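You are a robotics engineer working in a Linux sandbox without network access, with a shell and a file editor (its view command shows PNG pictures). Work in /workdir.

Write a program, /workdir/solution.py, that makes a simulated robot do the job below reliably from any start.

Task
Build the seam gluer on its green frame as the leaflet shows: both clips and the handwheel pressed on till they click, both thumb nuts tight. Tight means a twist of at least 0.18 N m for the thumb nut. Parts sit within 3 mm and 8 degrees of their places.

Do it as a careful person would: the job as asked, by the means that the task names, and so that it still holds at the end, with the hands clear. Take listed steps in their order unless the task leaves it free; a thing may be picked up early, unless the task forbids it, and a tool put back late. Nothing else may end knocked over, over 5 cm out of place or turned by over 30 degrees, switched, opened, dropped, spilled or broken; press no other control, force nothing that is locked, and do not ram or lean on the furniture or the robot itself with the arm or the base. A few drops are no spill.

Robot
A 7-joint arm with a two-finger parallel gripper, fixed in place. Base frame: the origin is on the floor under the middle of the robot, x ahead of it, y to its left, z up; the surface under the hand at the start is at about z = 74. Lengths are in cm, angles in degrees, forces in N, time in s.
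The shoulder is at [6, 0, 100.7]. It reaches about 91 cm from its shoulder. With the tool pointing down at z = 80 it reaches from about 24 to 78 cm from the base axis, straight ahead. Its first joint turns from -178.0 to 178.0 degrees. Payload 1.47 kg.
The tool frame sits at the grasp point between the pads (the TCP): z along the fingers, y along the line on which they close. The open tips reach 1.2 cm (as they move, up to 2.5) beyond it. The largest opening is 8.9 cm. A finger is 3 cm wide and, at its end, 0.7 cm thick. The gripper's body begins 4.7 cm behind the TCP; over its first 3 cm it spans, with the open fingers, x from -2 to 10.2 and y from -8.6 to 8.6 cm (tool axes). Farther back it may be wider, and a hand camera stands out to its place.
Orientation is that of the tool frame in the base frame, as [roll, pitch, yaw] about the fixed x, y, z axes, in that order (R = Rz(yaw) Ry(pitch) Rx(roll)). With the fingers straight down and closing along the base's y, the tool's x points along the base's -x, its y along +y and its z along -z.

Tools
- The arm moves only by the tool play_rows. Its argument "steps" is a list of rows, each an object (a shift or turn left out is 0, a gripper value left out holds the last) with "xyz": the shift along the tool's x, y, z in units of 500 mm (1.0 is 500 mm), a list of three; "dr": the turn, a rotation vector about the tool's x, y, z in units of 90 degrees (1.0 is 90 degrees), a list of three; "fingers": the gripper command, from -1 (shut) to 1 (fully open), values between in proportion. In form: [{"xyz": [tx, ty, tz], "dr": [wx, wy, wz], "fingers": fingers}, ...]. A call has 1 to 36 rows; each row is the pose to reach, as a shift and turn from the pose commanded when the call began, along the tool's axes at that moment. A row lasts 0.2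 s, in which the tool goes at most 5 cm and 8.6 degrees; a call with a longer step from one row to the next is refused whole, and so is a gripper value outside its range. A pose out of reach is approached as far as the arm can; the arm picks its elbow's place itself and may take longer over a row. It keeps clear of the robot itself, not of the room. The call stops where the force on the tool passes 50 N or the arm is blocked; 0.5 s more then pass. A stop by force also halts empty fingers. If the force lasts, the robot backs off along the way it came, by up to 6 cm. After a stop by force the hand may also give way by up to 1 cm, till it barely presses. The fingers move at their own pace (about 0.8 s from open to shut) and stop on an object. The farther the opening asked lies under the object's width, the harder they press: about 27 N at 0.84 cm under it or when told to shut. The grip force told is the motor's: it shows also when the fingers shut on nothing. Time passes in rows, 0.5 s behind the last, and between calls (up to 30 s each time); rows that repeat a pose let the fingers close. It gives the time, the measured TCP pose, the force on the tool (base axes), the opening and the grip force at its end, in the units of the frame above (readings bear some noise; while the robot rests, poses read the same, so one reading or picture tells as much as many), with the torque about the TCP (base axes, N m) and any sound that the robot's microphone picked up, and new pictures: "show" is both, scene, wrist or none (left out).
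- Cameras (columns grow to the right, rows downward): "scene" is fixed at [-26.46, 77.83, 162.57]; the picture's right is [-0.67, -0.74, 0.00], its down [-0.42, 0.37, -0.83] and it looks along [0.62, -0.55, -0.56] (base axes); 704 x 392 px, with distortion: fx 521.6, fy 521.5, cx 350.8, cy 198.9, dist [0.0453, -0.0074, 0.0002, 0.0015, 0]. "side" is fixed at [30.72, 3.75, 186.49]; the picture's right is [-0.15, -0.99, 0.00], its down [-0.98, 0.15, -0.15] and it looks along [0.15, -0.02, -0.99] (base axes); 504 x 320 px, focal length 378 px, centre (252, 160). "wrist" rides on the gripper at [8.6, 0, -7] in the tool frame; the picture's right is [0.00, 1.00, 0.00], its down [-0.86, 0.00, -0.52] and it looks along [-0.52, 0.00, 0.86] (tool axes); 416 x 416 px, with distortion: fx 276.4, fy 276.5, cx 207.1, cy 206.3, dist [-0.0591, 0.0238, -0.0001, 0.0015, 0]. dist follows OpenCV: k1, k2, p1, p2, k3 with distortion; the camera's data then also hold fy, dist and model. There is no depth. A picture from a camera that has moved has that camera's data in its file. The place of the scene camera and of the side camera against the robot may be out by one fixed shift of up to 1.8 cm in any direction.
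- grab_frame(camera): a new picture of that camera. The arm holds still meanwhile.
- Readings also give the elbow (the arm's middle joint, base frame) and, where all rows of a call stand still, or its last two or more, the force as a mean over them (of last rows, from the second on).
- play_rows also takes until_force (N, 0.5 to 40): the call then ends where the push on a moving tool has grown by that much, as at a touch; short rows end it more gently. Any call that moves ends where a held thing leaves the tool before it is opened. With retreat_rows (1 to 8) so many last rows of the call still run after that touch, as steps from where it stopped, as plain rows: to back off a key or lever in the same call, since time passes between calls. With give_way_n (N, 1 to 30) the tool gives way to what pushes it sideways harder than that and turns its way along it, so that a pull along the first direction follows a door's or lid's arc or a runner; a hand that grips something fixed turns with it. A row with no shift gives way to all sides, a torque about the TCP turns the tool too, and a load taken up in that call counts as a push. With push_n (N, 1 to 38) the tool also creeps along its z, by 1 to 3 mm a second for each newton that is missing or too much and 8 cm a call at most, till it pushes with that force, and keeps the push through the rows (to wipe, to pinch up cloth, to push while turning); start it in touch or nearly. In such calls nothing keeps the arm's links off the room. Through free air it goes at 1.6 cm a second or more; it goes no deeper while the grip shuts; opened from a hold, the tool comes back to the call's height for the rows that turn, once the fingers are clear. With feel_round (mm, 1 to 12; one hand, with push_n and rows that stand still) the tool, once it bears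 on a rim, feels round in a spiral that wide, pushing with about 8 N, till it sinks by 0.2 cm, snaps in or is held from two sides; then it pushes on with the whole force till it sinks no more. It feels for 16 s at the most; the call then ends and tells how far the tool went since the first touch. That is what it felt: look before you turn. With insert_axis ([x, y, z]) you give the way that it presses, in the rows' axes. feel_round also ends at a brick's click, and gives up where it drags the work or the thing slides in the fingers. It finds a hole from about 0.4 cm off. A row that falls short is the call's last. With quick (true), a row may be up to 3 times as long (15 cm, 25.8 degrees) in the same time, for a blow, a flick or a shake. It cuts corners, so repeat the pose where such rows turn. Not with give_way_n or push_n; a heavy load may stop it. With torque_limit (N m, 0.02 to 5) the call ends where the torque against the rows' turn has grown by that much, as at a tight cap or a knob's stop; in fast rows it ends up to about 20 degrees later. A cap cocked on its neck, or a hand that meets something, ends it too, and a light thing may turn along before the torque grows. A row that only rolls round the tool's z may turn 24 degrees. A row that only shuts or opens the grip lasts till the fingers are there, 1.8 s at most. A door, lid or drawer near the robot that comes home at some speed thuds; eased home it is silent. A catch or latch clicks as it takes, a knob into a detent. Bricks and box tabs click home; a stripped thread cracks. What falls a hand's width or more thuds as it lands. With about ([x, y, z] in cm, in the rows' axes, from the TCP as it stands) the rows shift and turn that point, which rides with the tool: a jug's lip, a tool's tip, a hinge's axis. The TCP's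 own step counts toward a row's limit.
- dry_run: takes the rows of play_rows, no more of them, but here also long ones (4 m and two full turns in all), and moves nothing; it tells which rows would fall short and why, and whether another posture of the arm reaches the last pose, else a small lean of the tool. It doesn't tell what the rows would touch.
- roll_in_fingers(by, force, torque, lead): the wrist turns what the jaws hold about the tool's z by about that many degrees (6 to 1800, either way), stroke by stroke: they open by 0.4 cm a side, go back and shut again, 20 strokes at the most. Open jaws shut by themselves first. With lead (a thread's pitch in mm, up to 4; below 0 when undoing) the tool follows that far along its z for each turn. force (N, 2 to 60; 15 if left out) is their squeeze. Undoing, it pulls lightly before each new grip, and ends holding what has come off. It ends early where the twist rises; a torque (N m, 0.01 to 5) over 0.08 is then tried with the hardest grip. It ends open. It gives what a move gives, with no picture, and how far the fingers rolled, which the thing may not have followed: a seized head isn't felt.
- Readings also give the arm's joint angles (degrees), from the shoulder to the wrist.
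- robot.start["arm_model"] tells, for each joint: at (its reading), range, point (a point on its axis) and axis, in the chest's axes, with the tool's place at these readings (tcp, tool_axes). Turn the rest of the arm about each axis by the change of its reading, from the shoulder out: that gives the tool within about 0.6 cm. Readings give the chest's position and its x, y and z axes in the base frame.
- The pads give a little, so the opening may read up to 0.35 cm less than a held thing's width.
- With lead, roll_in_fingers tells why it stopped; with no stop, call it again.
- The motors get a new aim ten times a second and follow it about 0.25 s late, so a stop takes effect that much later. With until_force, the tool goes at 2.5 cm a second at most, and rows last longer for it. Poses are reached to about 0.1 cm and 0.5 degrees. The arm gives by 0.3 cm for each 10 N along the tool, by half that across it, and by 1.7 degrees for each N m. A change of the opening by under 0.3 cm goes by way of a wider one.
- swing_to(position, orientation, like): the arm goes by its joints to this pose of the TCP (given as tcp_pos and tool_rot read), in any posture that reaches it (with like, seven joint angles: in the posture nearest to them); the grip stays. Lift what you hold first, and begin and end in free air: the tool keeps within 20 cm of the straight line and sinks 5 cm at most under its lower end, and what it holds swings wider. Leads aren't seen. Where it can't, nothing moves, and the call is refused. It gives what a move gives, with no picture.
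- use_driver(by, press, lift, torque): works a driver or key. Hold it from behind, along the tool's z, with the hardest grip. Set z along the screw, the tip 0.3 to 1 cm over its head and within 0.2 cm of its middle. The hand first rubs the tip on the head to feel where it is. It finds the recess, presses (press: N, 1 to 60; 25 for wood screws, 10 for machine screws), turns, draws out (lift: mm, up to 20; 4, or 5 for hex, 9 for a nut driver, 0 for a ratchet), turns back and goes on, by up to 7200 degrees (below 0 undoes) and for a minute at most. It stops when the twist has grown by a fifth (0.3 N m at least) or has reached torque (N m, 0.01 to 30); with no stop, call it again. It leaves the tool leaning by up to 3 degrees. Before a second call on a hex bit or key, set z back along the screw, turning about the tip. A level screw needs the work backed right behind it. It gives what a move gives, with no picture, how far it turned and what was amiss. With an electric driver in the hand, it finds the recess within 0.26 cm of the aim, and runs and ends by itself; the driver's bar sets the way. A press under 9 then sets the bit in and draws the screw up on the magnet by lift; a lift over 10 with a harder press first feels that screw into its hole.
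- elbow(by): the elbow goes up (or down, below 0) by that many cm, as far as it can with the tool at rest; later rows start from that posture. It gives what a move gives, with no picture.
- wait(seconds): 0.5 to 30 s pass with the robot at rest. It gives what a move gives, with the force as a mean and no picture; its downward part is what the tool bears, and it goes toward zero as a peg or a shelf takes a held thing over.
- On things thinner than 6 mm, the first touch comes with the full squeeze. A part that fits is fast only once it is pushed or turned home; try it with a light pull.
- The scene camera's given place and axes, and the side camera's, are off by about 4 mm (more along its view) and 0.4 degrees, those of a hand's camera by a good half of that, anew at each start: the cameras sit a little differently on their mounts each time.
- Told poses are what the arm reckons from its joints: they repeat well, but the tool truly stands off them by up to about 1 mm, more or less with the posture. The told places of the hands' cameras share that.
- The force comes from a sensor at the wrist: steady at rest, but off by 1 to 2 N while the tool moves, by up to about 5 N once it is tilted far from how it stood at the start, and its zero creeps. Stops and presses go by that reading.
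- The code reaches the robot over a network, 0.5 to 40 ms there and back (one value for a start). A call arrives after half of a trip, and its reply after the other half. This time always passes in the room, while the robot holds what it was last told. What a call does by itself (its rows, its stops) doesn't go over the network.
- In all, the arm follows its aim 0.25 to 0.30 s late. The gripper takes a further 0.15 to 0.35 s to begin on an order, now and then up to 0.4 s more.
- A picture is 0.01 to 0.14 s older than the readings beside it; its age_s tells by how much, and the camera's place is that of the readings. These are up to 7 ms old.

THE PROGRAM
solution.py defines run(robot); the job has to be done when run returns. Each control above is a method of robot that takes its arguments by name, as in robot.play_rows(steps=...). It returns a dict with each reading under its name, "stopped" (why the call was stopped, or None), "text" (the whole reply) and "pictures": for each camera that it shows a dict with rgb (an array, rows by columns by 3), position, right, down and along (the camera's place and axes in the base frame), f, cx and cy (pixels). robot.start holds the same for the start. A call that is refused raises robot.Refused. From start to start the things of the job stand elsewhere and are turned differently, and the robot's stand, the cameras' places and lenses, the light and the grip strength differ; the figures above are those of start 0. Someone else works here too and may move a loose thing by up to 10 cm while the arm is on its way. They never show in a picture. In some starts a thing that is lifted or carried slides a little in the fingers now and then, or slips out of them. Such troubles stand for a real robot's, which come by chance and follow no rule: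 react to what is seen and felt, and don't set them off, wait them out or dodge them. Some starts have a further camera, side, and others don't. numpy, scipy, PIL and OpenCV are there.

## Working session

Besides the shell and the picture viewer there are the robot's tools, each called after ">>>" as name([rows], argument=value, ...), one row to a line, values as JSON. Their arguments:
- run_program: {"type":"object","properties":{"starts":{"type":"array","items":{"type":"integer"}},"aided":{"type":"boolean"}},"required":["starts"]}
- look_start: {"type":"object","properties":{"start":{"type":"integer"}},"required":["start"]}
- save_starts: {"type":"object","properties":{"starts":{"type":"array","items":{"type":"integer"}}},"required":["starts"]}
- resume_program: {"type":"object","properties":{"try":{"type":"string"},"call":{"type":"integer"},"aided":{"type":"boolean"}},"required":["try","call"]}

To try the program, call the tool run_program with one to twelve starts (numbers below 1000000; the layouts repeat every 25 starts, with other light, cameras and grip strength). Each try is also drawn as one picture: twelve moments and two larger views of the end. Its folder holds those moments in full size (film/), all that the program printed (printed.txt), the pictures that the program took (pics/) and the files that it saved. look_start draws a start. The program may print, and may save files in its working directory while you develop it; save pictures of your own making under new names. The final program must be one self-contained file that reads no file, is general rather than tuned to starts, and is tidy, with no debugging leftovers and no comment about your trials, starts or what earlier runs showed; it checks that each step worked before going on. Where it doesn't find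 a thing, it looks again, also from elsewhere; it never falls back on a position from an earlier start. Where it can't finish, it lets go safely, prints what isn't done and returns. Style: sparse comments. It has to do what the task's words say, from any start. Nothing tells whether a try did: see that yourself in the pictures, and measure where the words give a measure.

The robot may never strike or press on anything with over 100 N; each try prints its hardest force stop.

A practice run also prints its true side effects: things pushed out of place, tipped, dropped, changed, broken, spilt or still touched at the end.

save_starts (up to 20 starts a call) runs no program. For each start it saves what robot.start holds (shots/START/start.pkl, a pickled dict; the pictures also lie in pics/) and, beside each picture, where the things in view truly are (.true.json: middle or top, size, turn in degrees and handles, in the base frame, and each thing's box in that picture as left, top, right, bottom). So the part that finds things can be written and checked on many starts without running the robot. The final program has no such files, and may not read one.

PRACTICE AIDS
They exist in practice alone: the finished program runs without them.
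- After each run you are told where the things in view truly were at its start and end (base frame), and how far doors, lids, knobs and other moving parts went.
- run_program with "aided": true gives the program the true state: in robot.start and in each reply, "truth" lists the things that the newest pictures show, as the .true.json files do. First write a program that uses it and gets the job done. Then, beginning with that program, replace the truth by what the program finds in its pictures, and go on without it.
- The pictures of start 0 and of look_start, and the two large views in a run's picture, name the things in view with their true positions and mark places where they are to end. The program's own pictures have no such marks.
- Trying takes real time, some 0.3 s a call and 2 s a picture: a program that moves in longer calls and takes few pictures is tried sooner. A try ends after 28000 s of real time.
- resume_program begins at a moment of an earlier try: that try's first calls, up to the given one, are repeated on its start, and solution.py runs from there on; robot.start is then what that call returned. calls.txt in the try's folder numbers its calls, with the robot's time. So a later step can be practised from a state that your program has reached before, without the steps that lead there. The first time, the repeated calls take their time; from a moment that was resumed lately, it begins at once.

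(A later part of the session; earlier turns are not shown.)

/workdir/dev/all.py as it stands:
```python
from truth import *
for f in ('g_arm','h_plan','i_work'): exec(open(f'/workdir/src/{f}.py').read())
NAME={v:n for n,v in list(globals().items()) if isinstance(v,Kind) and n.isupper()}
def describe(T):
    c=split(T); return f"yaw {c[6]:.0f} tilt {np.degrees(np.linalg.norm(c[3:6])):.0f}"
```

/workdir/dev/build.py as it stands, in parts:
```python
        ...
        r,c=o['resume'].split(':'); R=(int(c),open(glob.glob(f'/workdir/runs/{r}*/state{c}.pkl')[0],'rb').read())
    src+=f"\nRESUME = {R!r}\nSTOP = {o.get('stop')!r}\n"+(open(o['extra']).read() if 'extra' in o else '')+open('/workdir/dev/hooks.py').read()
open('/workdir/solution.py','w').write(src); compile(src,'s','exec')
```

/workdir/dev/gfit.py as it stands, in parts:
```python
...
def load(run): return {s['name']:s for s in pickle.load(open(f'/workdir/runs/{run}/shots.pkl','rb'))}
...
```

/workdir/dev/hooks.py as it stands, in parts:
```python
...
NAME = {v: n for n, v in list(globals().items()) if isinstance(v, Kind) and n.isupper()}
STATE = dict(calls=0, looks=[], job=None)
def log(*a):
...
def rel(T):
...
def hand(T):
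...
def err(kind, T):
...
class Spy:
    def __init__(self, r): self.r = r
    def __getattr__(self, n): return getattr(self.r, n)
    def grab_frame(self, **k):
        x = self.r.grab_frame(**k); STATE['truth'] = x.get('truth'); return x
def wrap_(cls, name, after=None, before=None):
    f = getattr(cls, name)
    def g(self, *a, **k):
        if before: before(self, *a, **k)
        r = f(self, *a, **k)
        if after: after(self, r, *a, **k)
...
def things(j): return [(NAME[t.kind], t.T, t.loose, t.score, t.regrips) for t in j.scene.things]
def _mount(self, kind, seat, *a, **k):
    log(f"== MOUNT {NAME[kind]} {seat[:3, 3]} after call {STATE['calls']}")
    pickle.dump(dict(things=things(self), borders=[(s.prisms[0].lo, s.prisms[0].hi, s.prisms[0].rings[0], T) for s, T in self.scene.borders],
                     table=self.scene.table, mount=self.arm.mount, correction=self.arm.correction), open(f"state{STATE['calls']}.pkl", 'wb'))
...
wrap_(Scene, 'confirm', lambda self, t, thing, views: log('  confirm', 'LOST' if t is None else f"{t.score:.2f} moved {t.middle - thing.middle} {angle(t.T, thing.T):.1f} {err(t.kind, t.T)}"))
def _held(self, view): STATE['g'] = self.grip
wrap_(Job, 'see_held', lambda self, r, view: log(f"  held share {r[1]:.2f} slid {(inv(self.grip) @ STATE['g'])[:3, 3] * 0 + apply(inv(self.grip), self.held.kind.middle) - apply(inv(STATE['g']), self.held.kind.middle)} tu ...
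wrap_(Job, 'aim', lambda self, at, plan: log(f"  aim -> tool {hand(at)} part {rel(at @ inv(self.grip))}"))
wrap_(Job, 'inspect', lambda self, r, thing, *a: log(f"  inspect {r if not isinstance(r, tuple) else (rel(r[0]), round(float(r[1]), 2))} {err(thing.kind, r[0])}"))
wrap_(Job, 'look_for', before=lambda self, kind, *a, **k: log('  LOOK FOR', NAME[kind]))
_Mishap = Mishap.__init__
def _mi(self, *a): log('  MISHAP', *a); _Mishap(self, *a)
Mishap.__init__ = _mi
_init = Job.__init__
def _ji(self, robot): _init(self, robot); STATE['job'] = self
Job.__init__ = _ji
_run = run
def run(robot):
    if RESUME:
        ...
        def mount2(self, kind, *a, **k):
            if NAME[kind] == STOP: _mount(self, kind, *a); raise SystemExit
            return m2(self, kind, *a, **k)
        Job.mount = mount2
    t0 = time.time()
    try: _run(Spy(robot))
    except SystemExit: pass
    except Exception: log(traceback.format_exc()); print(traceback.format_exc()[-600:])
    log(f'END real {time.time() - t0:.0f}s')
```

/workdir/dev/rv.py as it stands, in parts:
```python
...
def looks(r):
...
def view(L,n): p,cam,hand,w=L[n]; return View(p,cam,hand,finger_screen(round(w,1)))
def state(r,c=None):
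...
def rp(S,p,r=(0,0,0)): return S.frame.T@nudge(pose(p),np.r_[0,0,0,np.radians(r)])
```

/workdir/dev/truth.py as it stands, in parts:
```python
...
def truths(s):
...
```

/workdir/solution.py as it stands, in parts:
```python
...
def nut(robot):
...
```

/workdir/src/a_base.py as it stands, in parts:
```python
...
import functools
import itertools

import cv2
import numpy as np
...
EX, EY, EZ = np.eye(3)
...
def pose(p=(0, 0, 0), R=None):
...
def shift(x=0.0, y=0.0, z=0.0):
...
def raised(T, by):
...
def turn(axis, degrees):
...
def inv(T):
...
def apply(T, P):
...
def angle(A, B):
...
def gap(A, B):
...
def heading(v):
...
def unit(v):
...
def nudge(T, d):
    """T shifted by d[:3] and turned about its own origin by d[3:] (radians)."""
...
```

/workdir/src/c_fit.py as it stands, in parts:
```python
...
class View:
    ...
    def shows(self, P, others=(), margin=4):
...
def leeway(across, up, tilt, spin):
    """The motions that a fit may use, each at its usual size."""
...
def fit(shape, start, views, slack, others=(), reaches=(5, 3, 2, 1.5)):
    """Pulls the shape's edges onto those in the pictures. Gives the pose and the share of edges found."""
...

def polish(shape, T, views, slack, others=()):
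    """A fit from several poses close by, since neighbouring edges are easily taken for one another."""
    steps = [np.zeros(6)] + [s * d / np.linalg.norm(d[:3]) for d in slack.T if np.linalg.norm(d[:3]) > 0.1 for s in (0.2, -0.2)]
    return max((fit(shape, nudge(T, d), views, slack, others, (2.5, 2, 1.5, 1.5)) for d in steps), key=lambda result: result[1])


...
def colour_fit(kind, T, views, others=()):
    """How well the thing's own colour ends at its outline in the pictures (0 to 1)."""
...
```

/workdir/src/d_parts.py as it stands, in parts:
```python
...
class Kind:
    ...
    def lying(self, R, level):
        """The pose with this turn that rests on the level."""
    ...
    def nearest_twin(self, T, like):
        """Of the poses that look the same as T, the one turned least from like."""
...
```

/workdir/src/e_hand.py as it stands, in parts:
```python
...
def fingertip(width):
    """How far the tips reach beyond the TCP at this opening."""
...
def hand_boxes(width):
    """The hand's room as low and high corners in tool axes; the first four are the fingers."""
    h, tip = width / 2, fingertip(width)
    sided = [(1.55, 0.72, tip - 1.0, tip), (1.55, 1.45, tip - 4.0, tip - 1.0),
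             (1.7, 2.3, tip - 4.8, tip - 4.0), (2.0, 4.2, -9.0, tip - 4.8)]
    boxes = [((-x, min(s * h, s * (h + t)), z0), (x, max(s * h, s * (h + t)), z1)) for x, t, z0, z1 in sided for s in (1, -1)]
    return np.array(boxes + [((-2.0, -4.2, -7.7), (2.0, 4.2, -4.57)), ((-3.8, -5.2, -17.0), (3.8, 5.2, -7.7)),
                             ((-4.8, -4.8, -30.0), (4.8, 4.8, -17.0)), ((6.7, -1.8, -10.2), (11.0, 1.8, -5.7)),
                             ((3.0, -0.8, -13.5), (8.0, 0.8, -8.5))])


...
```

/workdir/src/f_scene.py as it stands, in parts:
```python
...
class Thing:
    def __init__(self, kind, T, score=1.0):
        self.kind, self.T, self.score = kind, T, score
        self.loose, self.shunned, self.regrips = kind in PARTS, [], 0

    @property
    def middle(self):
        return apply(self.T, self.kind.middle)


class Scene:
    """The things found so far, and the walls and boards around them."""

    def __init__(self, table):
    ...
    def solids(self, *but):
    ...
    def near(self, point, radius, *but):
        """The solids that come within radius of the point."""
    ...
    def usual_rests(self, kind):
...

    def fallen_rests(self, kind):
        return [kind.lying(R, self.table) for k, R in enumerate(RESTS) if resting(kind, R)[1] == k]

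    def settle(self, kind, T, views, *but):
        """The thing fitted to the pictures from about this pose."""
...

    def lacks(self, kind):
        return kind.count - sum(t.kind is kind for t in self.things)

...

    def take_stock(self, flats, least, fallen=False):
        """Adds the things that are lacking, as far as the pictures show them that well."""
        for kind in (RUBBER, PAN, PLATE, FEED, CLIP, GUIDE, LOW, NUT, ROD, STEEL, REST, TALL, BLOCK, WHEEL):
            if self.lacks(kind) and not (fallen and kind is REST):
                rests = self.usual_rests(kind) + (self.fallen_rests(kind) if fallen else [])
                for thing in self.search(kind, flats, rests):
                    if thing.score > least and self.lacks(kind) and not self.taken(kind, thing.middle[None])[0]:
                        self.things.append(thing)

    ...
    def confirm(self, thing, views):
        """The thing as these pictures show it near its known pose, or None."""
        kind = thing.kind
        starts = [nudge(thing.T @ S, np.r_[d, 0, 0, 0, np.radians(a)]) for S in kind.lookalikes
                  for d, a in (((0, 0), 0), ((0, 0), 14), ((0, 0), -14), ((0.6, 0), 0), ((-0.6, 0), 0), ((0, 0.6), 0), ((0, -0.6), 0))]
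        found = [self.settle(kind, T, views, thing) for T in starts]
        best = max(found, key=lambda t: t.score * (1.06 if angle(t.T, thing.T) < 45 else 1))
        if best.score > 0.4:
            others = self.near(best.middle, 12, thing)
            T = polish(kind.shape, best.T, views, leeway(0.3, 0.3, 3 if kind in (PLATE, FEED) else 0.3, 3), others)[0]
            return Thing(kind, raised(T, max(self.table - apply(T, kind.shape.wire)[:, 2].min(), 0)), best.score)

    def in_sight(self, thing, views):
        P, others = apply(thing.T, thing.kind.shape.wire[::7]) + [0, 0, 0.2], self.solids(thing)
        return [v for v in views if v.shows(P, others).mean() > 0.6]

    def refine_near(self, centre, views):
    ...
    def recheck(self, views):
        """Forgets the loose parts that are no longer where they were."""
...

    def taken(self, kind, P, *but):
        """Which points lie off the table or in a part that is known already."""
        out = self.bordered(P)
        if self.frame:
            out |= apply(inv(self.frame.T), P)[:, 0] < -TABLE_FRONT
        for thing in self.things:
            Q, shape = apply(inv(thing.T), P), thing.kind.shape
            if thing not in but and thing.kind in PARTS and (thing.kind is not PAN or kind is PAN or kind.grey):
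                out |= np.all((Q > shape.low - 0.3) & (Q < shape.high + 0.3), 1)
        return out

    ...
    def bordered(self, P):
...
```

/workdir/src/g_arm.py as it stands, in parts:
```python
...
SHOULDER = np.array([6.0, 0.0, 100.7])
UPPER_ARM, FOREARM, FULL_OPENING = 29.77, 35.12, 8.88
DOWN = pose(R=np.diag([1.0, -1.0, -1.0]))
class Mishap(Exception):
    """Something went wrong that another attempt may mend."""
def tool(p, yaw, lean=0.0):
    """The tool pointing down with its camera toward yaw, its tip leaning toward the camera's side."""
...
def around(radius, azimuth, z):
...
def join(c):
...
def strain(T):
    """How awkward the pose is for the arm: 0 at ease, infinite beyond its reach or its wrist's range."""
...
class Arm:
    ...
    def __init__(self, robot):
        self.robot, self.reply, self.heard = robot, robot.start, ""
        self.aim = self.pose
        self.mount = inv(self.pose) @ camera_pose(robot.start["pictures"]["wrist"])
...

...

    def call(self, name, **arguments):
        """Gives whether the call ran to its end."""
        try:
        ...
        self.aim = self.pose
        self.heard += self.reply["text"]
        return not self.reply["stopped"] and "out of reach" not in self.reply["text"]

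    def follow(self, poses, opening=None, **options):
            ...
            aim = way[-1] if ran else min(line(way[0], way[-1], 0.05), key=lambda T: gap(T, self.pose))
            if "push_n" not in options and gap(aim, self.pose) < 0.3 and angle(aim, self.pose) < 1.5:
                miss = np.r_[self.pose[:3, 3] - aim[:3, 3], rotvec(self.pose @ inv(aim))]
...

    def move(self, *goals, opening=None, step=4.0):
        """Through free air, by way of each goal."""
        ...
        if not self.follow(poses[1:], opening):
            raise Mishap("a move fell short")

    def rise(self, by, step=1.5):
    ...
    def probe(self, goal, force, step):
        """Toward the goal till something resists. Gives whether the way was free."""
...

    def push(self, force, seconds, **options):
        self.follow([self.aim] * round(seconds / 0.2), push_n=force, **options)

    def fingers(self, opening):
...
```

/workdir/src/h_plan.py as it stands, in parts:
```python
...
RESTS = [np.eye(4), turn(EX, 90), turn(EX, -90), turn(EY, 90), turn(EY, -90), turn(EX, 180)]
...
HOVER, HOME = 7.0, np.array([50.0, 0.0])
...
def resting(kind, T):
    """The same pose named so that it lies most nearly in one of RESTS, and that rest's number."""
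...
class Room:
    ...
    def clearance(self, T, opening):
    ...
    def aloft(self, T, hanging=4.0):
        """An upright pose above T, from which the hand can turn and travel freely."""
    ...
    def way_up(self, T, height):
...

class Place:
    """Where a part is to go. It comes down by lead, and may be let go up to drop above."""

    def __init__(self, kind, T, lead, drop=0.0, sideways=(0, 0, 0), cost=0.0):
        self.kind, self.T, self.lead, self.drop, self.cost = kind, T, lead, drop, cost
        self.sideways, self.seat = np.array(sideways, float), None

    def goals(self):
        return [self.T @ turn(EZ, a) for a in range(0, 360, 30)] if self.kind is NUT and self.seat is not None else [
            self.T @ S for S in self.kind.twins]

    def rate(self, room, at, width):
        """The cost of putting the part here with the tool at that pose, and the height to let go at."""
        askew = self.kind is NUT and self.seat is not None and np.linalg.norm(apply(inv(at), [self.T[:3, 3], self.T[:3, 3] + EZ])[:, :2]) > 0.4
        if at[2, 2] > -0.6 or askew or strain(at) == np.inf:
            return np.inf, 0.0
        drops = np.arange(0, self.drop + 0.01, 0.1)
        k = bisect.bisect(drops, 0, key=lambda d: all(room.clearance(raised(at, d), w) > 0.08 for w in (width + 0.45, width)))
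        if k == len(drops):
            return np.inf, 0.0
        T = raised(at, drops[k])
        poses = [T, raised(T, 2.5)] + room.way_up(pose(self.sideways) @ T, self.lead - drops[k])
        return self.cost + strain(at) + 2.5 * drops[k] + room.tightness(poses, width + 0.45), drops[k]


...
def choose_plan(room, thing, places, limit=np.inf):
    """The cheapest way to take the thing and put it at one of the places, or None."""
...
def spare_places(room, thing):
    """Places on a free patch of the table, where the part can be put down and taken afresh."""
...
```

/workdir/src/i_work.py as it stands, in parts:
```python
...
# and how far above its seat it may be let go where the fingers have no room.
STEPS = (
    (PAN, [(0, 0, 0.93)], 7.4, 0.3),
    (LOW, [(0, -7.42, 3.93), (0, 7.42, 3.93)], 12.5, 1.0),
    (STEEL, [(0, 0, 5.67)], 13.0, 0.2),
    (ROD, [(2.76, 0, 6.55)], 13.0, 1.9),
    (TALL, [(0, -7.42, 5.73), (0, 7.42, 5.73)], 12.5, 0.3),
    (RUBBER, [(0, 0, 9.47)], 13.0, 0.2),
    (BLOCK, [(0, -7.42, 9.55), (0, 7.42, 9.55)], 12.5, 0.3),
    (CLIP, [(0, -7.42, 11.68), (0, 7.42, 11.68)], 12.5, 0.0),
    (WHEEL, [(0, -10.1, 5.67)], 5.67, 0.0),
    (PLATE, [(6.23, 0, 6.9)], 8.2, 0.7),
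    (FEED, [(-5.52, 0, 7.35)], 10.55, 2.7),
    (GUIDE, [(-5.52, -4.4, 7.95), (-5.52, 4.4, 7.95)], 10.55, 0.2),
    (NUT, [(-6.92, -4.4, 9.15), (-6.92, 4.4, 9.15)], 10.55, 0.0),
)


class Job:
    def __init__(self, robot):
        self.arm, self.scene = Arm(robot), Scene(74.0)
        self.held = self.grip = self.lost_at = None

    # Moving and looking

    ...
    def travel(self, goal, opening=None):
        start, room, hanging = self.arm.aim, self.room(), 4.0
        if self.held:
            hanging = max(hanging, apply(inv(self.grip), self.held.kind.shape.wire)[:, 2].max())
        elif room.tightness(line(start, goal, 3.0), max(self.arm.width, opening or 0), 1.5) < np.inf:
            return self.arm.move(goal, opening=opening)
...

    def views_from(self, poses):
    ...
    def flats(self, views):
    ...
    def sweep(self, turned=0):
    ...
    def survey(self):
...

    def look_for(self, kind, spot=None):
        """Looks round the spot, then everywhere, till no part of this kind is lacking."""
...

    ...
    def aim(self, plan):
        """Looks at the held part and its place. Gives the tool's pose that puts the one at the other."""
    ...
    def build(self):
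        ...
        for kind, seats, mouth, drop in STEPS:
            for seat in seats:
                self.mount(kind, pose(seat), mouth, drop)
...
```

```bash
cd /workdir/dev; export OMP_NUM_THREADS=1; cat > v3.py <<'E'
from rv import *
print([round(float(pickle.load(open(f'/workdir/data/c{s}.pkl','rb'))[0][2,3]),2) for s in range(12)])
print([min(o['foot_top_z'][0] for k,T,o in truths(s)) for s in range(12)])
L=looks('013'); S=state('013',361); F=S.frame.T; print(F[:3,3])
w=[t for t in S.things if t.kind is WHEEL][0]
vs=[view(L,n) for n in (361,377)]
for dy in (-0.6,-0.3,0,0.3,0.6):
    T,sh=fit(WHEEL.shape,rp(S,(0,-10.1+dy,5.7)),vs,leeway(0.3,0.05,0.1,0.1),S.near(w.middle,15,w),(5,3,2,1.5)); print(dy,(inv(F)@T)[:3,3],sh)
ims=[cv2.resize(L[int(n)][0]['rgb'][:,:,::-1],None,fx=1.2,fy=1.2,interpolation=cv2.INTER_CUBIC) for n in (230,236,217)]
cv2.imwrite('/workdir/out/m.png',np.hstack(ims))
E
python v3.py; cat p1.py; sed -n '/#227/,/#243/p' ../runs/013*/log.txt | cut -c1-150
```

```text
[73.94, 74.03, 73.94, 73.97, 73.87, 73.97, 73.94, 74.11, 73.95, 74.04, 74.0, 73.93]
[74.0, 74.0, 74.0, 74.0, 74.0, 74.0, 74.0, 74.0, 74.0, 74.0, 74.0, 74.0]
[56.988 -1.666 73.953]
-0.6 [  0.011 -10.321   5.672] 0.5151481866280937
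-0.3 [  0.01  -10.32    5.672] 0.5145785885214635
0 [  0.008 -10.318   5.673] 0.51833859009716
0.3 [ -0.001 -10.296   5.673] 0.5081747499555579
0.6 [-0.03  -9.362  5.691] 0.26531762527865316
from all import *
for s in map(int,sys.argv[1:]):
    V=views(s,True); Tf=pickle.load(open(f'../data/c{s}.pkl','rb'))[0]; F=[Flat(v,v.on_level([[207,170]],74)[0],42) for v in V[:8]]
    S=Scene(Tf[2,3]); S.frame=Thing(FRAME,Tf); S.things=[S.frame]; S.find_borders(F)
    S.things+=[Thing(globals()[n],T) for n,T in pickle.load(open(f'../data/t{s}.pkl','rb'))]; S.add_holders(V)
    J=Job.__new__(Job); J.scene=S; J.held=None; out=[]; t00=time.time()
    for kind,seats,mouth,drop in STEPS:
        for seat in map(pose,seats):
            place=Place(kind,Tf@seat,mouth+1-seat[2,3],drop); place.seat=seat
            if kind is WHEEL: place.lead, place.sideways = 0.0, -3.0 * place.T[:3, 1]
            thing=min(S.loose(kind),key=lambda t:gap(t.T,place.T)); txt=NAME[kind][:3]
            for _ in range(3):
                t0=time.time()
                try: p=J.plan(thing,place)
                except Mishap: txt+=f' NONE@{thing.middle.round(0)}'; break
                if len(sys.argv)==2: print(NAME[kind],f'r {np.linalg.norm((thing.middle-SHOULDER)[:2]):.0f} cost {p.cost:.1f} pick',describe(p.at),f'w {p.width:.1f} op {p.opening:.1f} G',p.grip[:3,3].round(2),'put',describe(p.goal@p.grip),f'drop {p.drop:.1f}','direct' if p.place is place else p.goal[:3,3].round(0),f'{time.time()-t0:.1f}s')
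                txt+=f' {p.cost:.0f}'+('' if p.place is place else '>'); thing.T=p.goal; thing.regrips+=1
                if p.place is place: break
            thing.T=place.T; thing.loose=False; out.append(txt)
    print(s,f'{time.time()-t00:.0f}s',', '.join(out),flush=True)
   #227 t483 play 2  -> [-22.19 -17.72   2.59] yaw -90.0 tilt [-52.1  -0. ] F[ 0.6 -0.7 -0.4] w5.31 q[ 32 -90  57 161] 
   #228 t485 play 5  -> [-22.21 -17.75   9.53] yaw -90.1 tilt [-52.    0.1] F[ 0.5 -0.4 -0.7] w5.31 q[ 32 -75  49 144] 
  plan CLIP at [ 34.75 -21.67  74.85] cost 2.3 pick [-22.26 -20.44   2.97] yaw -90.0 tilt [38. -0.] w4.80 G[0.   2.07 1.16] put [ 0.    5.35 12.84] ya
   #229 t488 play 13  -> [-22.22 -20.34   9.97] yaw -89.8 tilt [38.1  0.3] F[0.  1.2 0.4] w6.34 q[-14  26  76  23] 
   #230 look
  confirm LOST
  LOOK FOR CLIP
   #231 t491 play 9  -> [-25.07 -23.29  22.01] yaw -65.2 tilt [ 0.1 -0.3] F[0.  0.3 0.4] w8.88 q[-7 -3 62 24] 
   #232 look
   #233 t493 play 8  -> [-19.84 -16.3   21.99] yaw -8.9 tilt [-0.3  0.1] F[0.2 0.  0.1] w8.88 q[ -7  -3  62 -18] 
   #234 look
  plan CLIP at [ 34.83 -21.56  74.79] cost 2.3 pick [-22.17 -20.33   2.9 ] yaw -89.8 tilt [37.9  0.1] w4.80 G[0.   2.07 1.16] put [ 0.    5.35 12.84] 
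   #235 t498 play 16  -> [-22.22 -20.34   9.9 ] yaw -89.7 tilt [37.8  0.2] F[0.1 0.7 0.7] w6.27 q[-20  27  76  22] 
   #236 look
  confirm LOST
  LOOK FOR CLIP
   #237 t500 play 9  -> [-25.01 -23.24  21.98] yaw -64.6 tilt [0.  0.2] F[-0.1  0.5 -0.3] w8.88 q[-14  -6  62  26] 
   #238 look
   #239 t502 play 8  -> [-19.7  -16.23  21.98] yaw -8.8 tilt [0.  0.2] F[0.6 0.4 0. ] w8.88 q[-14  -6  62 -16] 
   #240 look
  plan CLIP at [ 34.84 -21.57  74.78] cost 2.3 pick [-22.17 -19.41   2.9 ] yaw -89.9 tilt [-38.2  -0.1] w4.80 G[-0.    2.07  1.16] put [-0.    9.49 12
   #241 t507 play 16  -> [-22.18 -19.37   9.9 ] yaw -90.0 tilt [-37.9  -0.1] F[ 0.4 -0.3 -0.7] w6.27 q[ 24 -64  33 122] 
   #242 look
  confirm 0.77 moved [-0.07  0.03  0.08] 0.9 TRUE-EST [ 0.03 -0.07  0.04]
  plan CLIP at [ 34.77 -21.53  74.86] cost 2.3 pick [-22.24 -19.41   2.98] yaw -89.7 tilt [-37.3  -0.1] w4.80 G[-0.    2.07  1.16] put [-0.    9.49 12
   #243 t508 play 1  -> [-22.17 -19.44   9.95] yaw -89.9 tilt [-37.3   0.1] F[ 0.8 -0.1 -0.5] w6.27 q[ 23 -62  33 120] 
```

View /workdir/out/m.png

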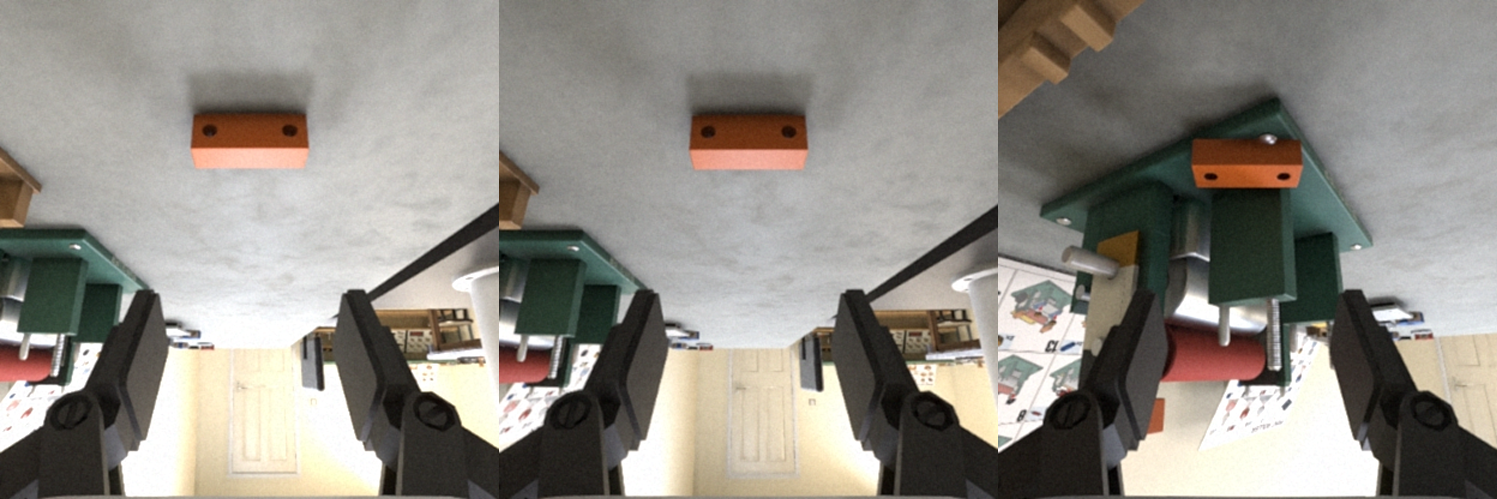

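```bash
cd /workdir; cp -r src src_old; python - <<'E'
p='src/i_work.py'; s=open(p).read()
s=s[:s.index("    def look_for(self")]
s=s[:s.index("STEPS = (")]+'''STEPS = (
    (PAN, [(0, 0, 1.0)], 7.4, 0.3),
    (LOW, [(0, -7.42, 4.0), (0, 7.42, 4.0)], 12.6, 1.0),
    (STEEL, [(0, 0, 5.8)], 13.0, 0.2),
    (ROD, [(2.78, 0, 6.6)], 13.0, 1.9),
    (TALL, [(0, -7.42, 5.83), (0, 7.42, 5.83)], 12.6, 0.3),
    (RUBBER, [(0, 0, 9.6)], 13.0, 0.2),
    (BLOCK, [(0, -7.42, 9.67), (0, 7.42, 9.67)], 12.6, 0.3),
    (CLIP, [(0, -7.42, 11.83), (0, 7.42, 11.83)], 12.6, 0.0),
    (WHEEL, [(0, -10.32, 5.8)], 5.8, 0.0),
    (PLATE, [(6.2, 0, 7.0)], 8.2, 0.7),
    (FEED, [(-5.52, 0, 7.4)], 10.6, 2.7),
    (GUIDE, [(-5.52, -4.4, 8.0), (-5.52, 4.4, 8.0)], 10.6, 0.2),
    (NUT, [(-6.92, -4.4, 9.2), (-6.92, 4.4, 9.2)], 10.6, 0.9),
)
TWIST = 0.25


'''+s[s.index("class Job:"):]
s=s.replace("self.held = self.grip = self.lost_at = None\n","self.held = self.grip = self.width = None\n        self.clues, self.undone = [], [(kind, seat, *rest) for kind, seats, *rest in STEPS for seat in seats]\n")
s+='''    def views_of(self, spot, turns):
        """Pictures of a spot from above, with the camera toward each of these sides."""
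        radius, azimuth = np.linalg.norm((spot - SHOULDER)[:2]), heading(spot - SHOULDER)
        height = max(spot[2] + 12, self.scene.table + 19.5)
        if radius > 68:
            return self.views_from([tool(around(62, azimuth + a / 8, height + 2), azimuth + a / 3, 28) for a in turns])
        poses = [tool((*spot[:2], height), azimuth + a) @ shift(2.5) for a in turns]
        return self.views_from([self.room().aloft(T) for T in poses])

    def look_for(self, kind):
        """Looks where there are clues, then everywhere, till a loose part of this kind is found."""
        scene = self.scene
        looks = [functools.partial(self.views_of, spot, (-70, 0, 70)) for spot in self.clues]
        looks += [self.sweep, lambda: self.views_of(scene.frame.middle, (-140, -70, 0, 70, 140)), lambda: self.sweep(10)]
        self.clues, known, doubtful = [], len(scene.loose(kind)), []
        for look in looks:
            views = look()
            scene.recheck(views)
            doubtful += scene.find_stray(kind, self.flats(views))[:1]
            if doubtful and doubtful[-1].score > 0.55:
                break
        if not doubtful:
            raise Mishap(f"no {kind.name} is in sight")
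        scene.things.append(max(doubtful, key=lambda t: t.score))

    # Taking

    def plan(self, thing, place):
        room = self.room(thing)
        direct = choose_plan(room, thing, [place], 9.0 if thing.regrips < 2 else 25.0)
        plan = direct or choose_plan(room, thing, spare_places(room, thing), 30.0) or choose_plan(room, thing, [place], 25.0)
        if not plan:
            raise Mishap(f"there is no way to take the {thing.kind.name}")
        return plan

    def approach(self, thing, place):
        """Goes above the thing and makes sure where it lies. Gives the plan for taking it."""
        for _ in range(4):
            plan = self.plan(thing, place)
            if gap(self.arm.pose, raised(plan.at, HOVER)) > 0.3 or angle(self.arm.pose, plan.at) > 3 or self.arm.width < 5:
                self.travel(raised(plan.at, HOVER), max(plan.opening, 5.5))
            view = self.arm.look()
            seen = self.scene.confirm(thing, [view])
            if not seen:
                self.scene.things.remove(thing)
                self.clues = [thing.middle]
                raise Mishap(f"the {thing.kind.name} isn't where it was")
            thing.T = seen.T
            self.scene.refine_near(thing, [view])
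            plan = self.plan(thing, place)
            if gap(self.arm.pose, raised(plan.at, HOVER)) < 1.6 and angle(self.arm.pose, plan.at) < 17:
                break
        else:
            self.travel(raised(plan.at, HOVER), plan.opening)
        return plan

    def take(self, thing, plan):
        arm = self.arm
        arm.move(raised(plan.at, HOVER), opening=plan.opening)
        if arm.probe(raised(plan.at, 1.0), 6, 0.5):
            arm.probe(plan.at, 5, 0.2)
        if gap(arm.pose, plan.at) < 0.3:
            arm.fingers(0)
            if -0.45 < arm.width - plan.width < 0.25:
                self.held, self.grip, self.width = thing, plan.grip @ inv(plan.at) @ arm.pose, arm.width
                return arm.rise(HOVER)
            arm.fingers(plan.opening)
        thing.shunned.append(plan.at)
        arm.rise(HOVER)
        raise Mishap(f"the grip on the {thing.kind.name} failed")

    def check_hold(self):
        if abs(self.arm.width - self.width) > 0.4:
            raise Mishap(f"the {self.held.kind.name} slipped")

    def see_held(self, view):
        """Corrects the grip. The part is taken to have slid or turned between the pads only on clear signs."""
        shape, start = self.held.kind.shape, view.hand @ inv(self.grip)
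        others, R = self.scene.near(start[:3, 3], 12, self.held), view.hand[:3, :3]
        level = np.c_[unit(np.cross(R[:, 1], EZ)), R[:, 1], EZ]
        firm = np.kron(np.eye(2), level) @ np.diag([0.2, 0.03, 0.005, *np.radians([0.1, 0.05, 0.3])])
        loose = np.kron(np.eye(2), R) @ np.diag([0.4, 0.04, 0.4, *np.radians([0.5, 6, 0.5])])
        T, share = polish(shape, fit(shape, start, [view], firm, others, (7, 5, 3, 2, 1.5))[0], [view], firm, others)
        guesses = [nudge(start, np.r_[R @ [dx, 0, dz], np.radians(tip) * R[:, 1]]) for dx, dz, tip in (
            (0, 0, 0), (0, 0.5, 0), (0.6, 0, 0), (-0.6, 0, 0), (0, 0, 14), (0, 0, -14), (0, 1, 0), (0, 0, 30), (0, 0, -30))]
        slid = best_fit(fit(shape, guess, [view], loose, others, (9, 5, 3, 2, 1.5, 1.5)) for guess in guesses)[0]
        slid, slid_share = polish(shape, slid, [view], loose, others)
        self.debug = share, slid_share, slid, T
        if slid_share > max(1.2 * share, 0.35):
            self.grip = inv(slid) @ view.hand
        elif share > 0.3:
            self.grip = inv(nudge(T, np.r_[(start - T)[:3, 3] * (0.5 if gap(start, T) < 0.2 else 0), 0, 0, 0])) @ view.hand

    # Putting

    def line_up(self, plan):
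        """Brings the held part to where its way into the place begins. Gives the tool's last pose, and the drop."""
        arm, place, goal = self.arm, plan.place, plan.goal
        self.travel(place.lookout @ goal @ self.grip)
        for _ in range(3):
            self.check_hold()
            self.see_held(arm.look())
            goal = place.kind.nearest_twin(goal, arm.pose @ inv(self.grip))
            at = goal @ self.grip
            cost, drop = place.rate(self.room(), at, plan.width)
            if cost == np.inf and (gap(at, plan.goal @ plan.grip) > 0.6 or angle(at, plan.goal @ plan.grip) > 5):
                raise Mishap(f"the {place.kind.name} has slid too far")
            if gap(arm.pose, place.lookout @ at) < 0.4 and angle(arm.pose, at) < 3:
                break
            arm.move(place.lookout @ at)
        arm.move(*([raised(place.start @ at, place.lookout[2, 3])] if place.kind is WHEEL else []), place.start @ at)
        return at, drop if cost < np.inf else plan.drop

    def insert(self, goal, way):
        """Feeds the held part along way, feeling for the opening if it meets a rim. Gives whether it got there."""
        arm = self.arm
        for attempt in range(3):
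            if attempt:
                arm.feel(way)
            arm.probe(pose(0.1 * way) @ goal, 7, 0.25)
            self.check_hold()
            if (goal - arm.pose)[:3, 3] @ way < 0.3:
                return True
            if attempt == 1:
                return False

    def press(self, at, way):
        """Pushes the held part home, harder and harder. Gives whether it clicked."""
        arm = self.arm
        arm.sounds.clear()
        if self.insert(pose(-0.55 * way) @ at, way):
            for beyond in (0.6, 1.2, 1.8):
                if not arm.clicked():
                    arm.probe(pose(beyond * way) @ at, 25, 0.12)
        return arm.clicked()

    def put(self, plan):
        arm, place = self.arm, plan.place
        for _ in range(3):
            at, drop = self.line_up(plan)
            free = arm.force
            if place.seated and place.kind in (CLIP, WHEEL):
                home = self.press(at, place.way)
            else:
                home = self.insert(raised(at, drop), place.way)
            arm.ease(place.way, free)
            if home:
                return self.let_go(at @ inv(self.grip), max(place.lead - drop, HOVER))
            self.check_hold()
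            arm.move(place.start @ at, step=1.0)
        raise Mishap(f"the {place.kind.name} doesn't go in")

    def let_go(self, T, rise):
        self.arm.fingers(self.arm.width + 0.55)
        self.held.T, self.held = T, None
        self.arm.rise(rise)

    def set_down(self):
        """Puts the held part on a free patch of the table, however it hangs in the fingers."""
        arm, room, thing = self.arm, self.room(), self.held
        places = spare_places(room, thing)
        ways = [(place.rate(room, goal @ self.grip, self.width)[0], goal @ self.grip) for place in places for goal in place.goals()]
        cost, at = min(ways, key=lambda way: way[0])
        if cost == np.inf or abs(arm.width - self.width) > 0.4:
            at = tool((*places[0].T[:2, 3], self.scene.table + fingertip(arm.width)), 0)
        self.travel(raised(at, 10))
        free = arm.force
        arm.probe(raised(at, -0.3), 4, 0.25)
        arm.ease(-EZ, free)
        self.let_go(arm.pose @ inv(self.grip), HOVER)
        thing.regrips, thing.shunned = thing.regrips + 1, []

    def recover(self):
        """Empties the hand and gets it into free air."""
        arm, thing = self.arm, self.held
        if thing and arm.width > 0.3:
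            arm.move(raised(arm.aim, max(self.room().aloft(arm.aim)[2, 3] - arm.aim[2, 3], 0)), step=1.0)
            return self.set_down()
        if thing:
            here, back = arm.pose[:3, 3], (thing.middle - arm.pose[:3, 3]) * [1, 1, 0]
            self.clues = [np.r_[(here + unit(back) * d)[:2], self.scene.table] for d in np.arange(6, np.linalg.norm(back) + 10, 16)]
            self.scene.things.remove(thing)
            self.held = None
        arm.rise(max(self.scene.table + 19.5 - arm.aim[2, 3], 0))

    # Finishing

    def inspect(self, thing, place):
        """Gives whether the part sits at its place; if not, it is loose again, or lost."""
        views = [self.arm.look()]
        if self.scene.astray(thing, views) is not None:
            views += self.views_of(thing.middle, (-60, 60))
            T = self.scene.astray(thing, views)
            if T is not None and self.tamp(thing, T):
                T = self.scene.astray(thing, self.views_of(thing.middle, (-60, 0, 60)))
            if T is not None:
                thing.T = T
                return False
        return True

    def tamp(self, thing, T):
        """Presses on a part that hangs right above its place. Gives whether it did so."""
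        top = apply(thing.T, [*thing.kind.middle[:2], thing.kind.shape.high[2]])
        if np.linalg.norm((T - thing.T)[:2, 3]) > 0.4 or thing.kind not in (LOW, TALL, BLOCK, PLATE, FEED, GUIDE):
            return False
        room = self.room(thing)
        at = max((raised(tool(top, heading(self.scene.frame.T[:3, 0]) + a), fingertip(0)) for a in (0, 90, -90)),
                 key=lambda U: room.clearance(U, 0))
        self.travel(raised(at, HOVER + 2), 0)
        self.arm.probe(raised(at, -0.4), 10, 0.25)
        self.arm.move(raised(at, HOVER + 2), step=1.5)
        return True

    def tighten(self, nut):
        arm = self.arm
        at = nut.T @ tool((0, 0, 0.65 + fingertip(2.6)), 0)
        at = tool(at[:3, 3], heading(at[:3, 3] - SHOULDER))
        arm.move(raised(at, HOVER), opening=3.6)
        arm.probe(at, 5, 0.3)
        for _ in range(8):
            self.note(nut)
            arm.call("roll_in_fingers", by=400, lead=1.0, torque=TWIST)
            if arm.reply["stopped"]:
                break
            arm.move(pose(at[:3, 3], arm.aim[:3, :3]))
        self.note(nut)
        arm.rise(HOVER)

    def note(self, nut):
        pass

    def mount(self, kind, seat, mouth, drop):
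        scene = self.scene
        place = Place(kind, scene.frame.T @ shift(*seat), mouth + 1.0 - seat[2], drop, seated=True)
        for _ in range(10):
            try:
                self.recover() if self.held else None
                if not scene.loose(kind) or self.clues:
                    self.look_for(kind)
                thing = min(scene.loose(kind), key=lambda t: len(t.shunned) + 0.01 * gap(t.T, place.T))
                plan = self.approach(thing, place)
                self.take(thing, plan)
                self.put(plan)
                if plan.place is not place:
                    thing.regrips, thing.shunned = thing.regrips + 1, []
                    continue
                if kind is NUT:
                    self.tighten(thing)
                if self.inspect(thing, place):
                    thing.loose = False
                    return
            except Mishap as mishap:
                print(f"{mishap}; trying again")
        raise Mishap(f"the {kind.name} couldn't be seated")

    def build(self):
        self.survey()
        while self.undone:
            self.mount(*self.undone[0])
            self.undone.pop(0)


def run(robot):
    job = Job(robot)
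    try:
        job.build()
    except Mishap as mishap:
        print(f"Stopped: {mishap}. Not done:", ", ".join(kind.name for kind, *_ in job.undone))
    try:
        job.recover()
        job.arm.move(job.room().aloft(job.arm.aim, 12))
    except Mishap as mishap:
        print(f"The hand couldn't be drawn back: {mishap}")
'''
s=s.replace("self.clues, known, doubtful = [], len(scene.loose(kind)), []","self.clues, doubtful = [], []")
s=s.replace("                self.recover() if self.held else None\n","                if self.held:\n                    self.recover()\n")
open(p,'w').write(s)

p='src/h_plan.py'; s=open(p).read()
old=s[s.index("class Place:"):s.index("        drops = np.arange(0, self.drop")]
new='''class Place:
    """Where a part is to go. It comes down by lead, and may be let go up to drop above."""

    def __init__(self, kind, T, lead, drop=0.0, seated=False, cost=0.0):
        self.kind, self.T, self.lead, self.drop, self.seated, self.cost = kind, T, lead, drop, seated, cost
        self.way, self.start, self.lookout = -EZ, shift(z=lead), shift(z=lead)
        if kind is WHEEL and seated:
            self.way = T[:3, 1]
            self.start, self.lookout = pose(-2.6 * self.way), pose(10 * EZ - 5 * self.way)

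    def goals(self):
        if self.kind is NUT and self.seated:
            return [self.T @ turn(EZ, a) for a in range(0, 360, 30)]
        return [self.T @ S for S in self.kind.twins]

    def rate(self, room, at, width):
        """The cost of putting the part here with the tool at that pose, and the height to let go at."""
        if at[2, 2] > -0.6 or strain(at) == np.inf:
            return np.inf, 0.0
'''
s=s.replace(old,new)
s=s.replace("room.way_up(pose(self.sideways) @ T, self.lead - drops[k])","room.way_up(shift(*self.start[:2, 3]) @ T, self.lookout[2, 3] - drops[k])")
open(p,'w').write(s)

p='src/e_hand.py'; s=open(p).read()
s=s.replace("((6.7, -1.8, -10.2), (11.0, 1.8, -5.7))","((6.4, -2.1, -10.4), (11.3, 2.1, -5.4))")
open(p,'w').write(s)

p='src/g_arm.py'; s=open(p).read()
s=s.replace('''self.robot, self.reply, self.heard = robot, robot.start, ""''','''self.robot, self.reply, self.sounds = robot, robot.start, []''')
s=s.replace('''        self.heard += self.reply["text"]
''','''        self.sounds += re.findall(r"heard: (.*)", self.reply["text"])
''')
s=s.replace('''    def call(self, name''','''    @property
    def force(self):
        return np.array(self.reply["contact_force"], float)

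    def clicked(self):
        return any(sound != "thud" for sounds in self.sounds for sound in re.findall(r"\\w+", sounds))

    def call(self, name''')
s=s.replace('''            if "push_n" not in options and gap(aim''','''            if ran and "until_force" in options:
                self.aim = aim
            elif "push_n" not in options and gap(aim''')
s=s.replace('''    def push(self, force, seconds, **options):
        self.follow([self.aim] * round(seconds / 0.2), push_n=force, **options)
''','''    def feel(self, way):
        """Feels round for an opening, pushing along way."""
        free = self.force
        self.follow([self.aim] * 5, push_n=10, feel_round=4, insert_axis=(way @ self.aim[:3, :3]).tolist())
        self.ease(way, free)

    def ease(self, way, free):
        """Takes back the push along way, till the force reads as it did in free air."""
        back = min((self.force - free) @ way + 1, 0) / STIFFNESS
        if back < -0.08:
            self.follow([pose(back * way * k / 4) @ self.aim for k in (1, 2, 3, 4)])
            self.aim = self.pose
''')
s=s.replace("UPPER_ARM, FOREARM, FULL_OPENING = 29.77, 35.12, 8.88","UPPER_ARM, FOREARM, FULL_OPENING, STIFFNESS = 29.77, 35.12, 8.88, 20.0")
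s=s.replace('''            raise Mishap("a move fell short")''','''            raise Mishap(f"a move fell short ({self.reply['stopped'] or 'out of reach'})")''')
open(p,'w').write(s)

p='src/a_base.py'; s=open(p).read(); s=s.replace("import itertools\n","import itertools\nimport re\n"); open(p,'w').write(s)

p='src/c_fit.py'; s=open(p).read()
s=s.replace('''def polish(''','''def best_fit(results):
    return max(results, key=lambda result: result[1])


def polish(''')
s=s.replace('''    return max((fit(shape, nudge(T, d), views, slack, others, (2.5, 2, 1.5, 1.5)) for d in steps), key=lambda result: result[1])''','''    return best_fit(fit(shape, nudge(T, d), views, slack, others, (2.5, 2, 1.5, 1.5)) for d in steps)''')
open(p,'w').write(s)

p='src/f_scene.py'; s=open(p).read()
old=s[s.index("    def fallen_rests("):s.index("    def lacks(")]
new='''    def settle(self, kind, T, views, *but, free=False, trust=0.0):
        """The thing fitted to the pictures from about this pose. trust stands in for a colour that doesn't suit."""
        slack = leeway(0.5, 0.3 if kind.round == 1 else 0.03, 0.2, 8)
        if free or kind in (PLATE, FEED):
            slack = leeway(0.5, 0.8, 10, 8)
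        views = [v for v in views if v.shows(apply(T, [kind.middle]), margin=-20).any()] or views
        others = self.near(apply(T, kind.middle), 12, *but)
        reach = int(np.clip(0.7 * views[0].f[0] / min(gap(v.camera, T) for v in views), 5, 14))
        T, share = fit(kind.shape, T, views, slack, others, (reach, 5, 3, 2, 1.5))
        inside = self.bordered(apply(T, kind.shape.wire[::9])).mean() > 0.1
        return Thing(kind, T, 0.0 if inside else share * max(colour_fit(kind, T, views, others), trust))

    def search(self, kind, flats, rests, tries=24, free=False):
        """The places where the pictures may show such a thing, best first."""
        seeds, views = [], [flat.view for flat in flats]
        for flat in flats:
            spots = [spot for rest in rests for spot in flat.spots(kind, rest, 30)]
            middles = np.reshape([apply(T, kind.middle) for _, T in spots], (-1, 3))
            seeds += itertools.compress(spots, flat.view.shows(middles + [0, 0, 0.3], self.solids()) & ~self.taken(kind, middles))
        tried, found = [], []
        for _, T in sorted(seeds, key=lambda seed: -seed[0]):
            if len(tried) < tries and all(gap(T, U) > 0.7 or angle(T, kind.nearest_twin(U, T)) > 20 for U in tried):
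                tried.append(T)
                found += [self.settle(kind, T @ S, views, free=free) for S in kind.lookalikes]
        found = sorted(found, key=lambda t: -t.score)
        found += [self.settle(kind, t.T, views, free=free) for t in found[:5]]
        return sorted(found, key=lambda t: -t.score)

    def find_stray(self, kind, flats):
        """Searches for a part that may have fallen and may lie on something."""
        turns = [R for k, R in enumerate(RESTS) if resting(kind, R)[1] == k]
        found = self.search(kind, flats, self.usual_rests(kind) + [kind.lying(R, self.table) for R in turns], 36)
        if not found or found[0].score < 0.65:
            rests = [kind.lying(R, self.table + lift) for R in turns for lift in (0.2, 1.2, 2.4, 5, 7.6)]
            found += self.search(kind, flats, rests, 48, free=True)
        return sorted((t for t in found if t.score > 0.3 and not self.taken(kind, t.middle[None])[0]), key=lambda t: -t.score)

    def astray(self, thing, views):
        """The pose of a part that clearly isn't at its known place, else None."""
        shape, others = thing.kind.shape, self.near(thing.middle, 15, thing)
        if not self.in_sight(thing, views, 0.15):
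            return None
        share = polish(shape, thing.T, views, leeway(0.05, 0.05, 0.5, 0.5), others)[1]
        guesses = [nudge(thing.T, np.r_[0, 0, up, np.radians(tilt) @ thing.T[:3, :3].T]) for up, tilt in (
            (0, (0, 0, 0)), (0.7, (0, 0, 0)), (1.5, (0, 0, 0)), (2.5, (0, 0, 0)), (1, (10, 0, 0)), (1, (-10, 0, 0)), (1, (0, 15, 0)), (1, (0, -15, 0)))]
        T, best = best_fit(fit(shape, guess, views, leeway(0.3, 0.5, 6, 3), others, (9, 5, 3, 2, 1.5)) for guess in guesses)
        self.debug = share, best, T
        T = thing.kind.nearest_twin(T, thing.T)
        off = np.abs(apply(T, thing.kind.middle) - thing.middle) > (0.28, 0.28, 0.4)
        return T if share < 0.25 or (best > 1.15 * share and (off.any() or angle(T, thing.T) > 7)) else None

'''
s=s.replace(old,new)
s=s.replace('''def take_stock(self, flats, least, fallen=False):''','''def take_stock(self, flats, least):''')
s=s.replace('''            if self.lacks(kind) and not (fallen and kind is REST):
                rests = self.usual_rests(kind) + (self.fallen_rests(kind) if fallen else [])
                for thing in self.search(kind, flats, rests):''','''            if self.lacks(kind):
                for thing in self.search(kind, flats, self.usual_rests(kind)):''')
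s=s.replace("found = [self.settle(kind, T, views, thing) for T in starts]","found = [self.settle(kind, T, views, thing, trust=0.65) for T in starts]")
s=s.replace('''    def in_sight(self, thing, views):''','''    def in_sight(self, thing, views, share=0.6):''').replace("mean() > 0.6]","mean() > share]")
s=s.replace("def taken(self, kind, P, *but):","def taken(self, kind, P):").replace("if thing not in but and thing.kind in PARTS and (","if thing.kind in PARTS and (")
open(p,'w').write(s)

p='dev/hooks.py'; s=open(p).read()
s=s.replace('''log(f"== MOUNT {NAME[kind]} {seat[:3, 3]} after call {STATE['calls']}")''','''log(f"== MOUNT {NAME[kind]} {seat} after call {STATE['calls']} real {time.time() - STATE['t0']:.0f} robot {STATE['rt']:.0f}")''')
a=s.index("def _held("); b=s.index("wrap_(Job, 'look_for'")
s=s[:a]+'''def _held(self, view): STATE['g'] = self.grip
def _held2(self, r, view):
    k = self.held.kind; a, b, slid, firm = self.debug; m = lambda g: apply(inv(g), k.middle); T = view.hand @ inv(self.grip)
    log(f"  held {a:.2f} slid {m(self.grip) - m(STATE['g'])} {angle(self.grip, STATE['g']):.1f} | firm {m(inv(firm) @ view.hand) - m(STATE['g'])} | loose {b:.2f} {m(inv(slid) @ view.hand) - m(STATE['g'])} {angle(slid, firm):.1f} {err(k, T)}")
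wrap_(Job, 'see_held', _held2, _held)
wrap_(Job, 'line_up', lambda self, r, plan: log(f"  aim -> tool {hand(r[0])} drop {r[1]:.1f}"))
def _as0(self, *a): self.debug = None
wrap_(Scene, 'astray', lambda self, r, thing, views: log("  inspect", 'hidden' if self.debug is None else f"{'ASTRAY' if r is not None else 'ok'} {self.debug[0]:.2f} free {self.debug[1]:.2f} {(self.debug[2] - thing.T)[:3, 3]} {angle(thing.kind.nearest_twin(self.debug[2], thing.T), thing.T):.1f}", err(thing.kind, thing.T)), _as0)
wrap_(Scene, 'find_stray', lambda self, r, kind, flats: log('  stray', [(rel(t.T), round(float(t.score), 2), err(kind, t.T)) for t in r[:2]]))
def _note(self, nut):
    if STATE.get('truth'): self.arm.look(); log('  nut', err(NUT, nut.T))
Job.note = _note
'''+s[b:]
s=s.replace('''    def __getattr__(self, n): return getattr(self.r, n)
    def grab_frame(self, **k):
        x = self.r.grab_frame(**k); STATE['truth'] = x.get('truth'); return x''','''    def __getattr__(self, n):
        f = getattr(self.r, n)
        if n in ('start', 'Refused'): return f
        def g(**k):
            t = time.time(); x = f(**k); STATE['rt'] += time.time() - t
            if n == 'grab_frame': STATE['truth'] = x.get('truth')
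            return x
        return g''')
s=s.replace("STATE = dict(calls=0, looks=[], job=None)","STATE = dict(calls=0, looks=[], job=None, t0=time.time(), rt=0)")
s=s.replace('''return f"TRUE-EST {min(c, key=np.linalg.norm)}" if c else \'\'''','''return f"T-E {min(c, key=np.linalg.norm)}" if c and min(map(np.linalg.norm, c)) < 4 else \'\'''')
s=s.replace("log(f'END real {time.time() - t0:.0f}s')","log(f\"END real {time.time() - t0:.0f}s robot {STATE['rt']:.0f} cpu {time.process_time():.0f}\")")
open(p,'w').write(s)

p='dev/p1.py'; s=open(p).read()
s=s.replace("for seat in map(pose,seats):","for seat in seats:").replace("place=Place(kind,Tf@seat,mouth+1-seat[2,3],drop); place.seat=seat","place=Place(kind,Tf@shift(*seat),mouth+1-seat[2],drop,True)").replace("            if kind is WHEEL: place.lead, place.sideways = 0.0, -3.0 * place.T[:3, 1]\n","")
open(p,'w').write(s)
E
python dev/build.py dev; cd dev; export OMP_NUM_THREADS=1; (python p1.py 0 1 2 3 4 5 > o1 &  python p1.py 6 7 8 9 10 11 > o2; wait); cat o1 o2
```

```text
0 18s PAN 1, LOW 3, LOW 10> 3, STE 1, ROD 5, TAL 1, TAL 0, RUB 0, BLO 1, BLO NONE@[88. 20. 75.], CLI 2, CLI 1, WHE 4, PLA 3, FEE 8, GUI 1, GUI 1, NUT 1, NUT 1
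1 14s PAN 1, LOW 3, LOW 3, STE 1, ROD 5, TAL 0, TAL 0, RUB 0, BLO 1, BLO 1, CLI 0, CLI 1, WHE 5, PLA 2, FEE 8, GUI 1, GUI 1, NUT 1, NUT 3
2 15s PAN 1, LOW 3, LOW 3, STE 1, ROD 5, TAL 0, TAL 4, RUB 0, BLO 1, BLO 1, CLI 1, CLI 1, WHE 5, PLA 2, FEE 8, GUI 1, GUI 4, NUT 0, NUT 1
3 25s PAN 1, LOW 3, LOW 3, STE 1, ROD 5, TAL 0, TAL 0, RUB 0, BLO 1, BLO 4, CLI 0, CLI 0, WHE 5, PLA 3, FEE 8, GUI 0> 1, GUI 1, NUT 0, NUT 1
4 11s PAN 1, LOW 3, LOW 3, STE 1, ROD 5, TAL 0, TAL 0, RUB 0, BLO 1, BLO 1, CLI 2, CLI 5, WHE 4, PLA 3, FEE 8, GUI 1, GUI 6> 1, NUT 0, NUT 1
5 12s PAN 2, LOW 3, LOW 5, STE 1, ROD 5, TAL 0, TAL 0, RUB 0, BLO 1, BLO 1, CLI 1, CLI 1, WHE 5, PLA 6, FEE 8, GUI 1, GUI 1, NUT 0, NUT 1
6 13s PAN 1, LOW 3, LOW 3, STE 1, ROD 5, TAL 0, TAL 0, RUB 0, BLO 1, BLO 6, CLI 0, CLI 8, WHE 5, PLA 2, FEE NONE@[40. 38. 74.], GUI 1, GUI 6> 1, NUT 0, NUT 2
7 13s PAN 1, LOW 3, LOW 3, STE 1, ROD 5, TAL 0, TAL 3> 0, RUB 0, BLO 1, BLO 1, CLI 2, CLI 4, WHE 2> 1, PLA 2, FEE 8, GUI 4, GUI 1, NUT 0, NUT 0
8 13s PAN 1, LOW 3, LOW 3, STE 1, ROD 5, TAL 0, TAL 0, RUB 0, BLO 3, BLO 1, CLI 1, CLI 3, WHE 5, PLA 2, FEE 8, GUI 1, GUI 1, NUT 0, NUT 6
9 13s PAN 1, LOW 3, LOW 3, STE 1, ROD 5, TAL 0, TAL 0, RUB 0, BLO 4, BLO 1, CLI 1, CLI 9, WHE 4, PLA 2, FEE 8, GUI 1, GUI 1, NUT 1, NUT 2
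10 14s PAN 1, LOW 3, LOW 3, STE 1, ROD 5, TAL 0, TAL 0, RUB 0, BLO 1, BLO 1, CLI 2, CLI 1, WHE 4, PLA NONE@[71. 47. 74.], FEE 8, GUI 1, GUI 1, NUT 0, NUT 7
11 13s PAN 1, LOW 3, LOW 3, STE 1, ROD 5, TAL 0, TAL 0, RUB 0, BLO 1, BLO 1, CLI 0, CLI 5, WHE 5, PLA 7, FEE 8, GUI 1, GUI 2, NUT 0, NUT 1
```

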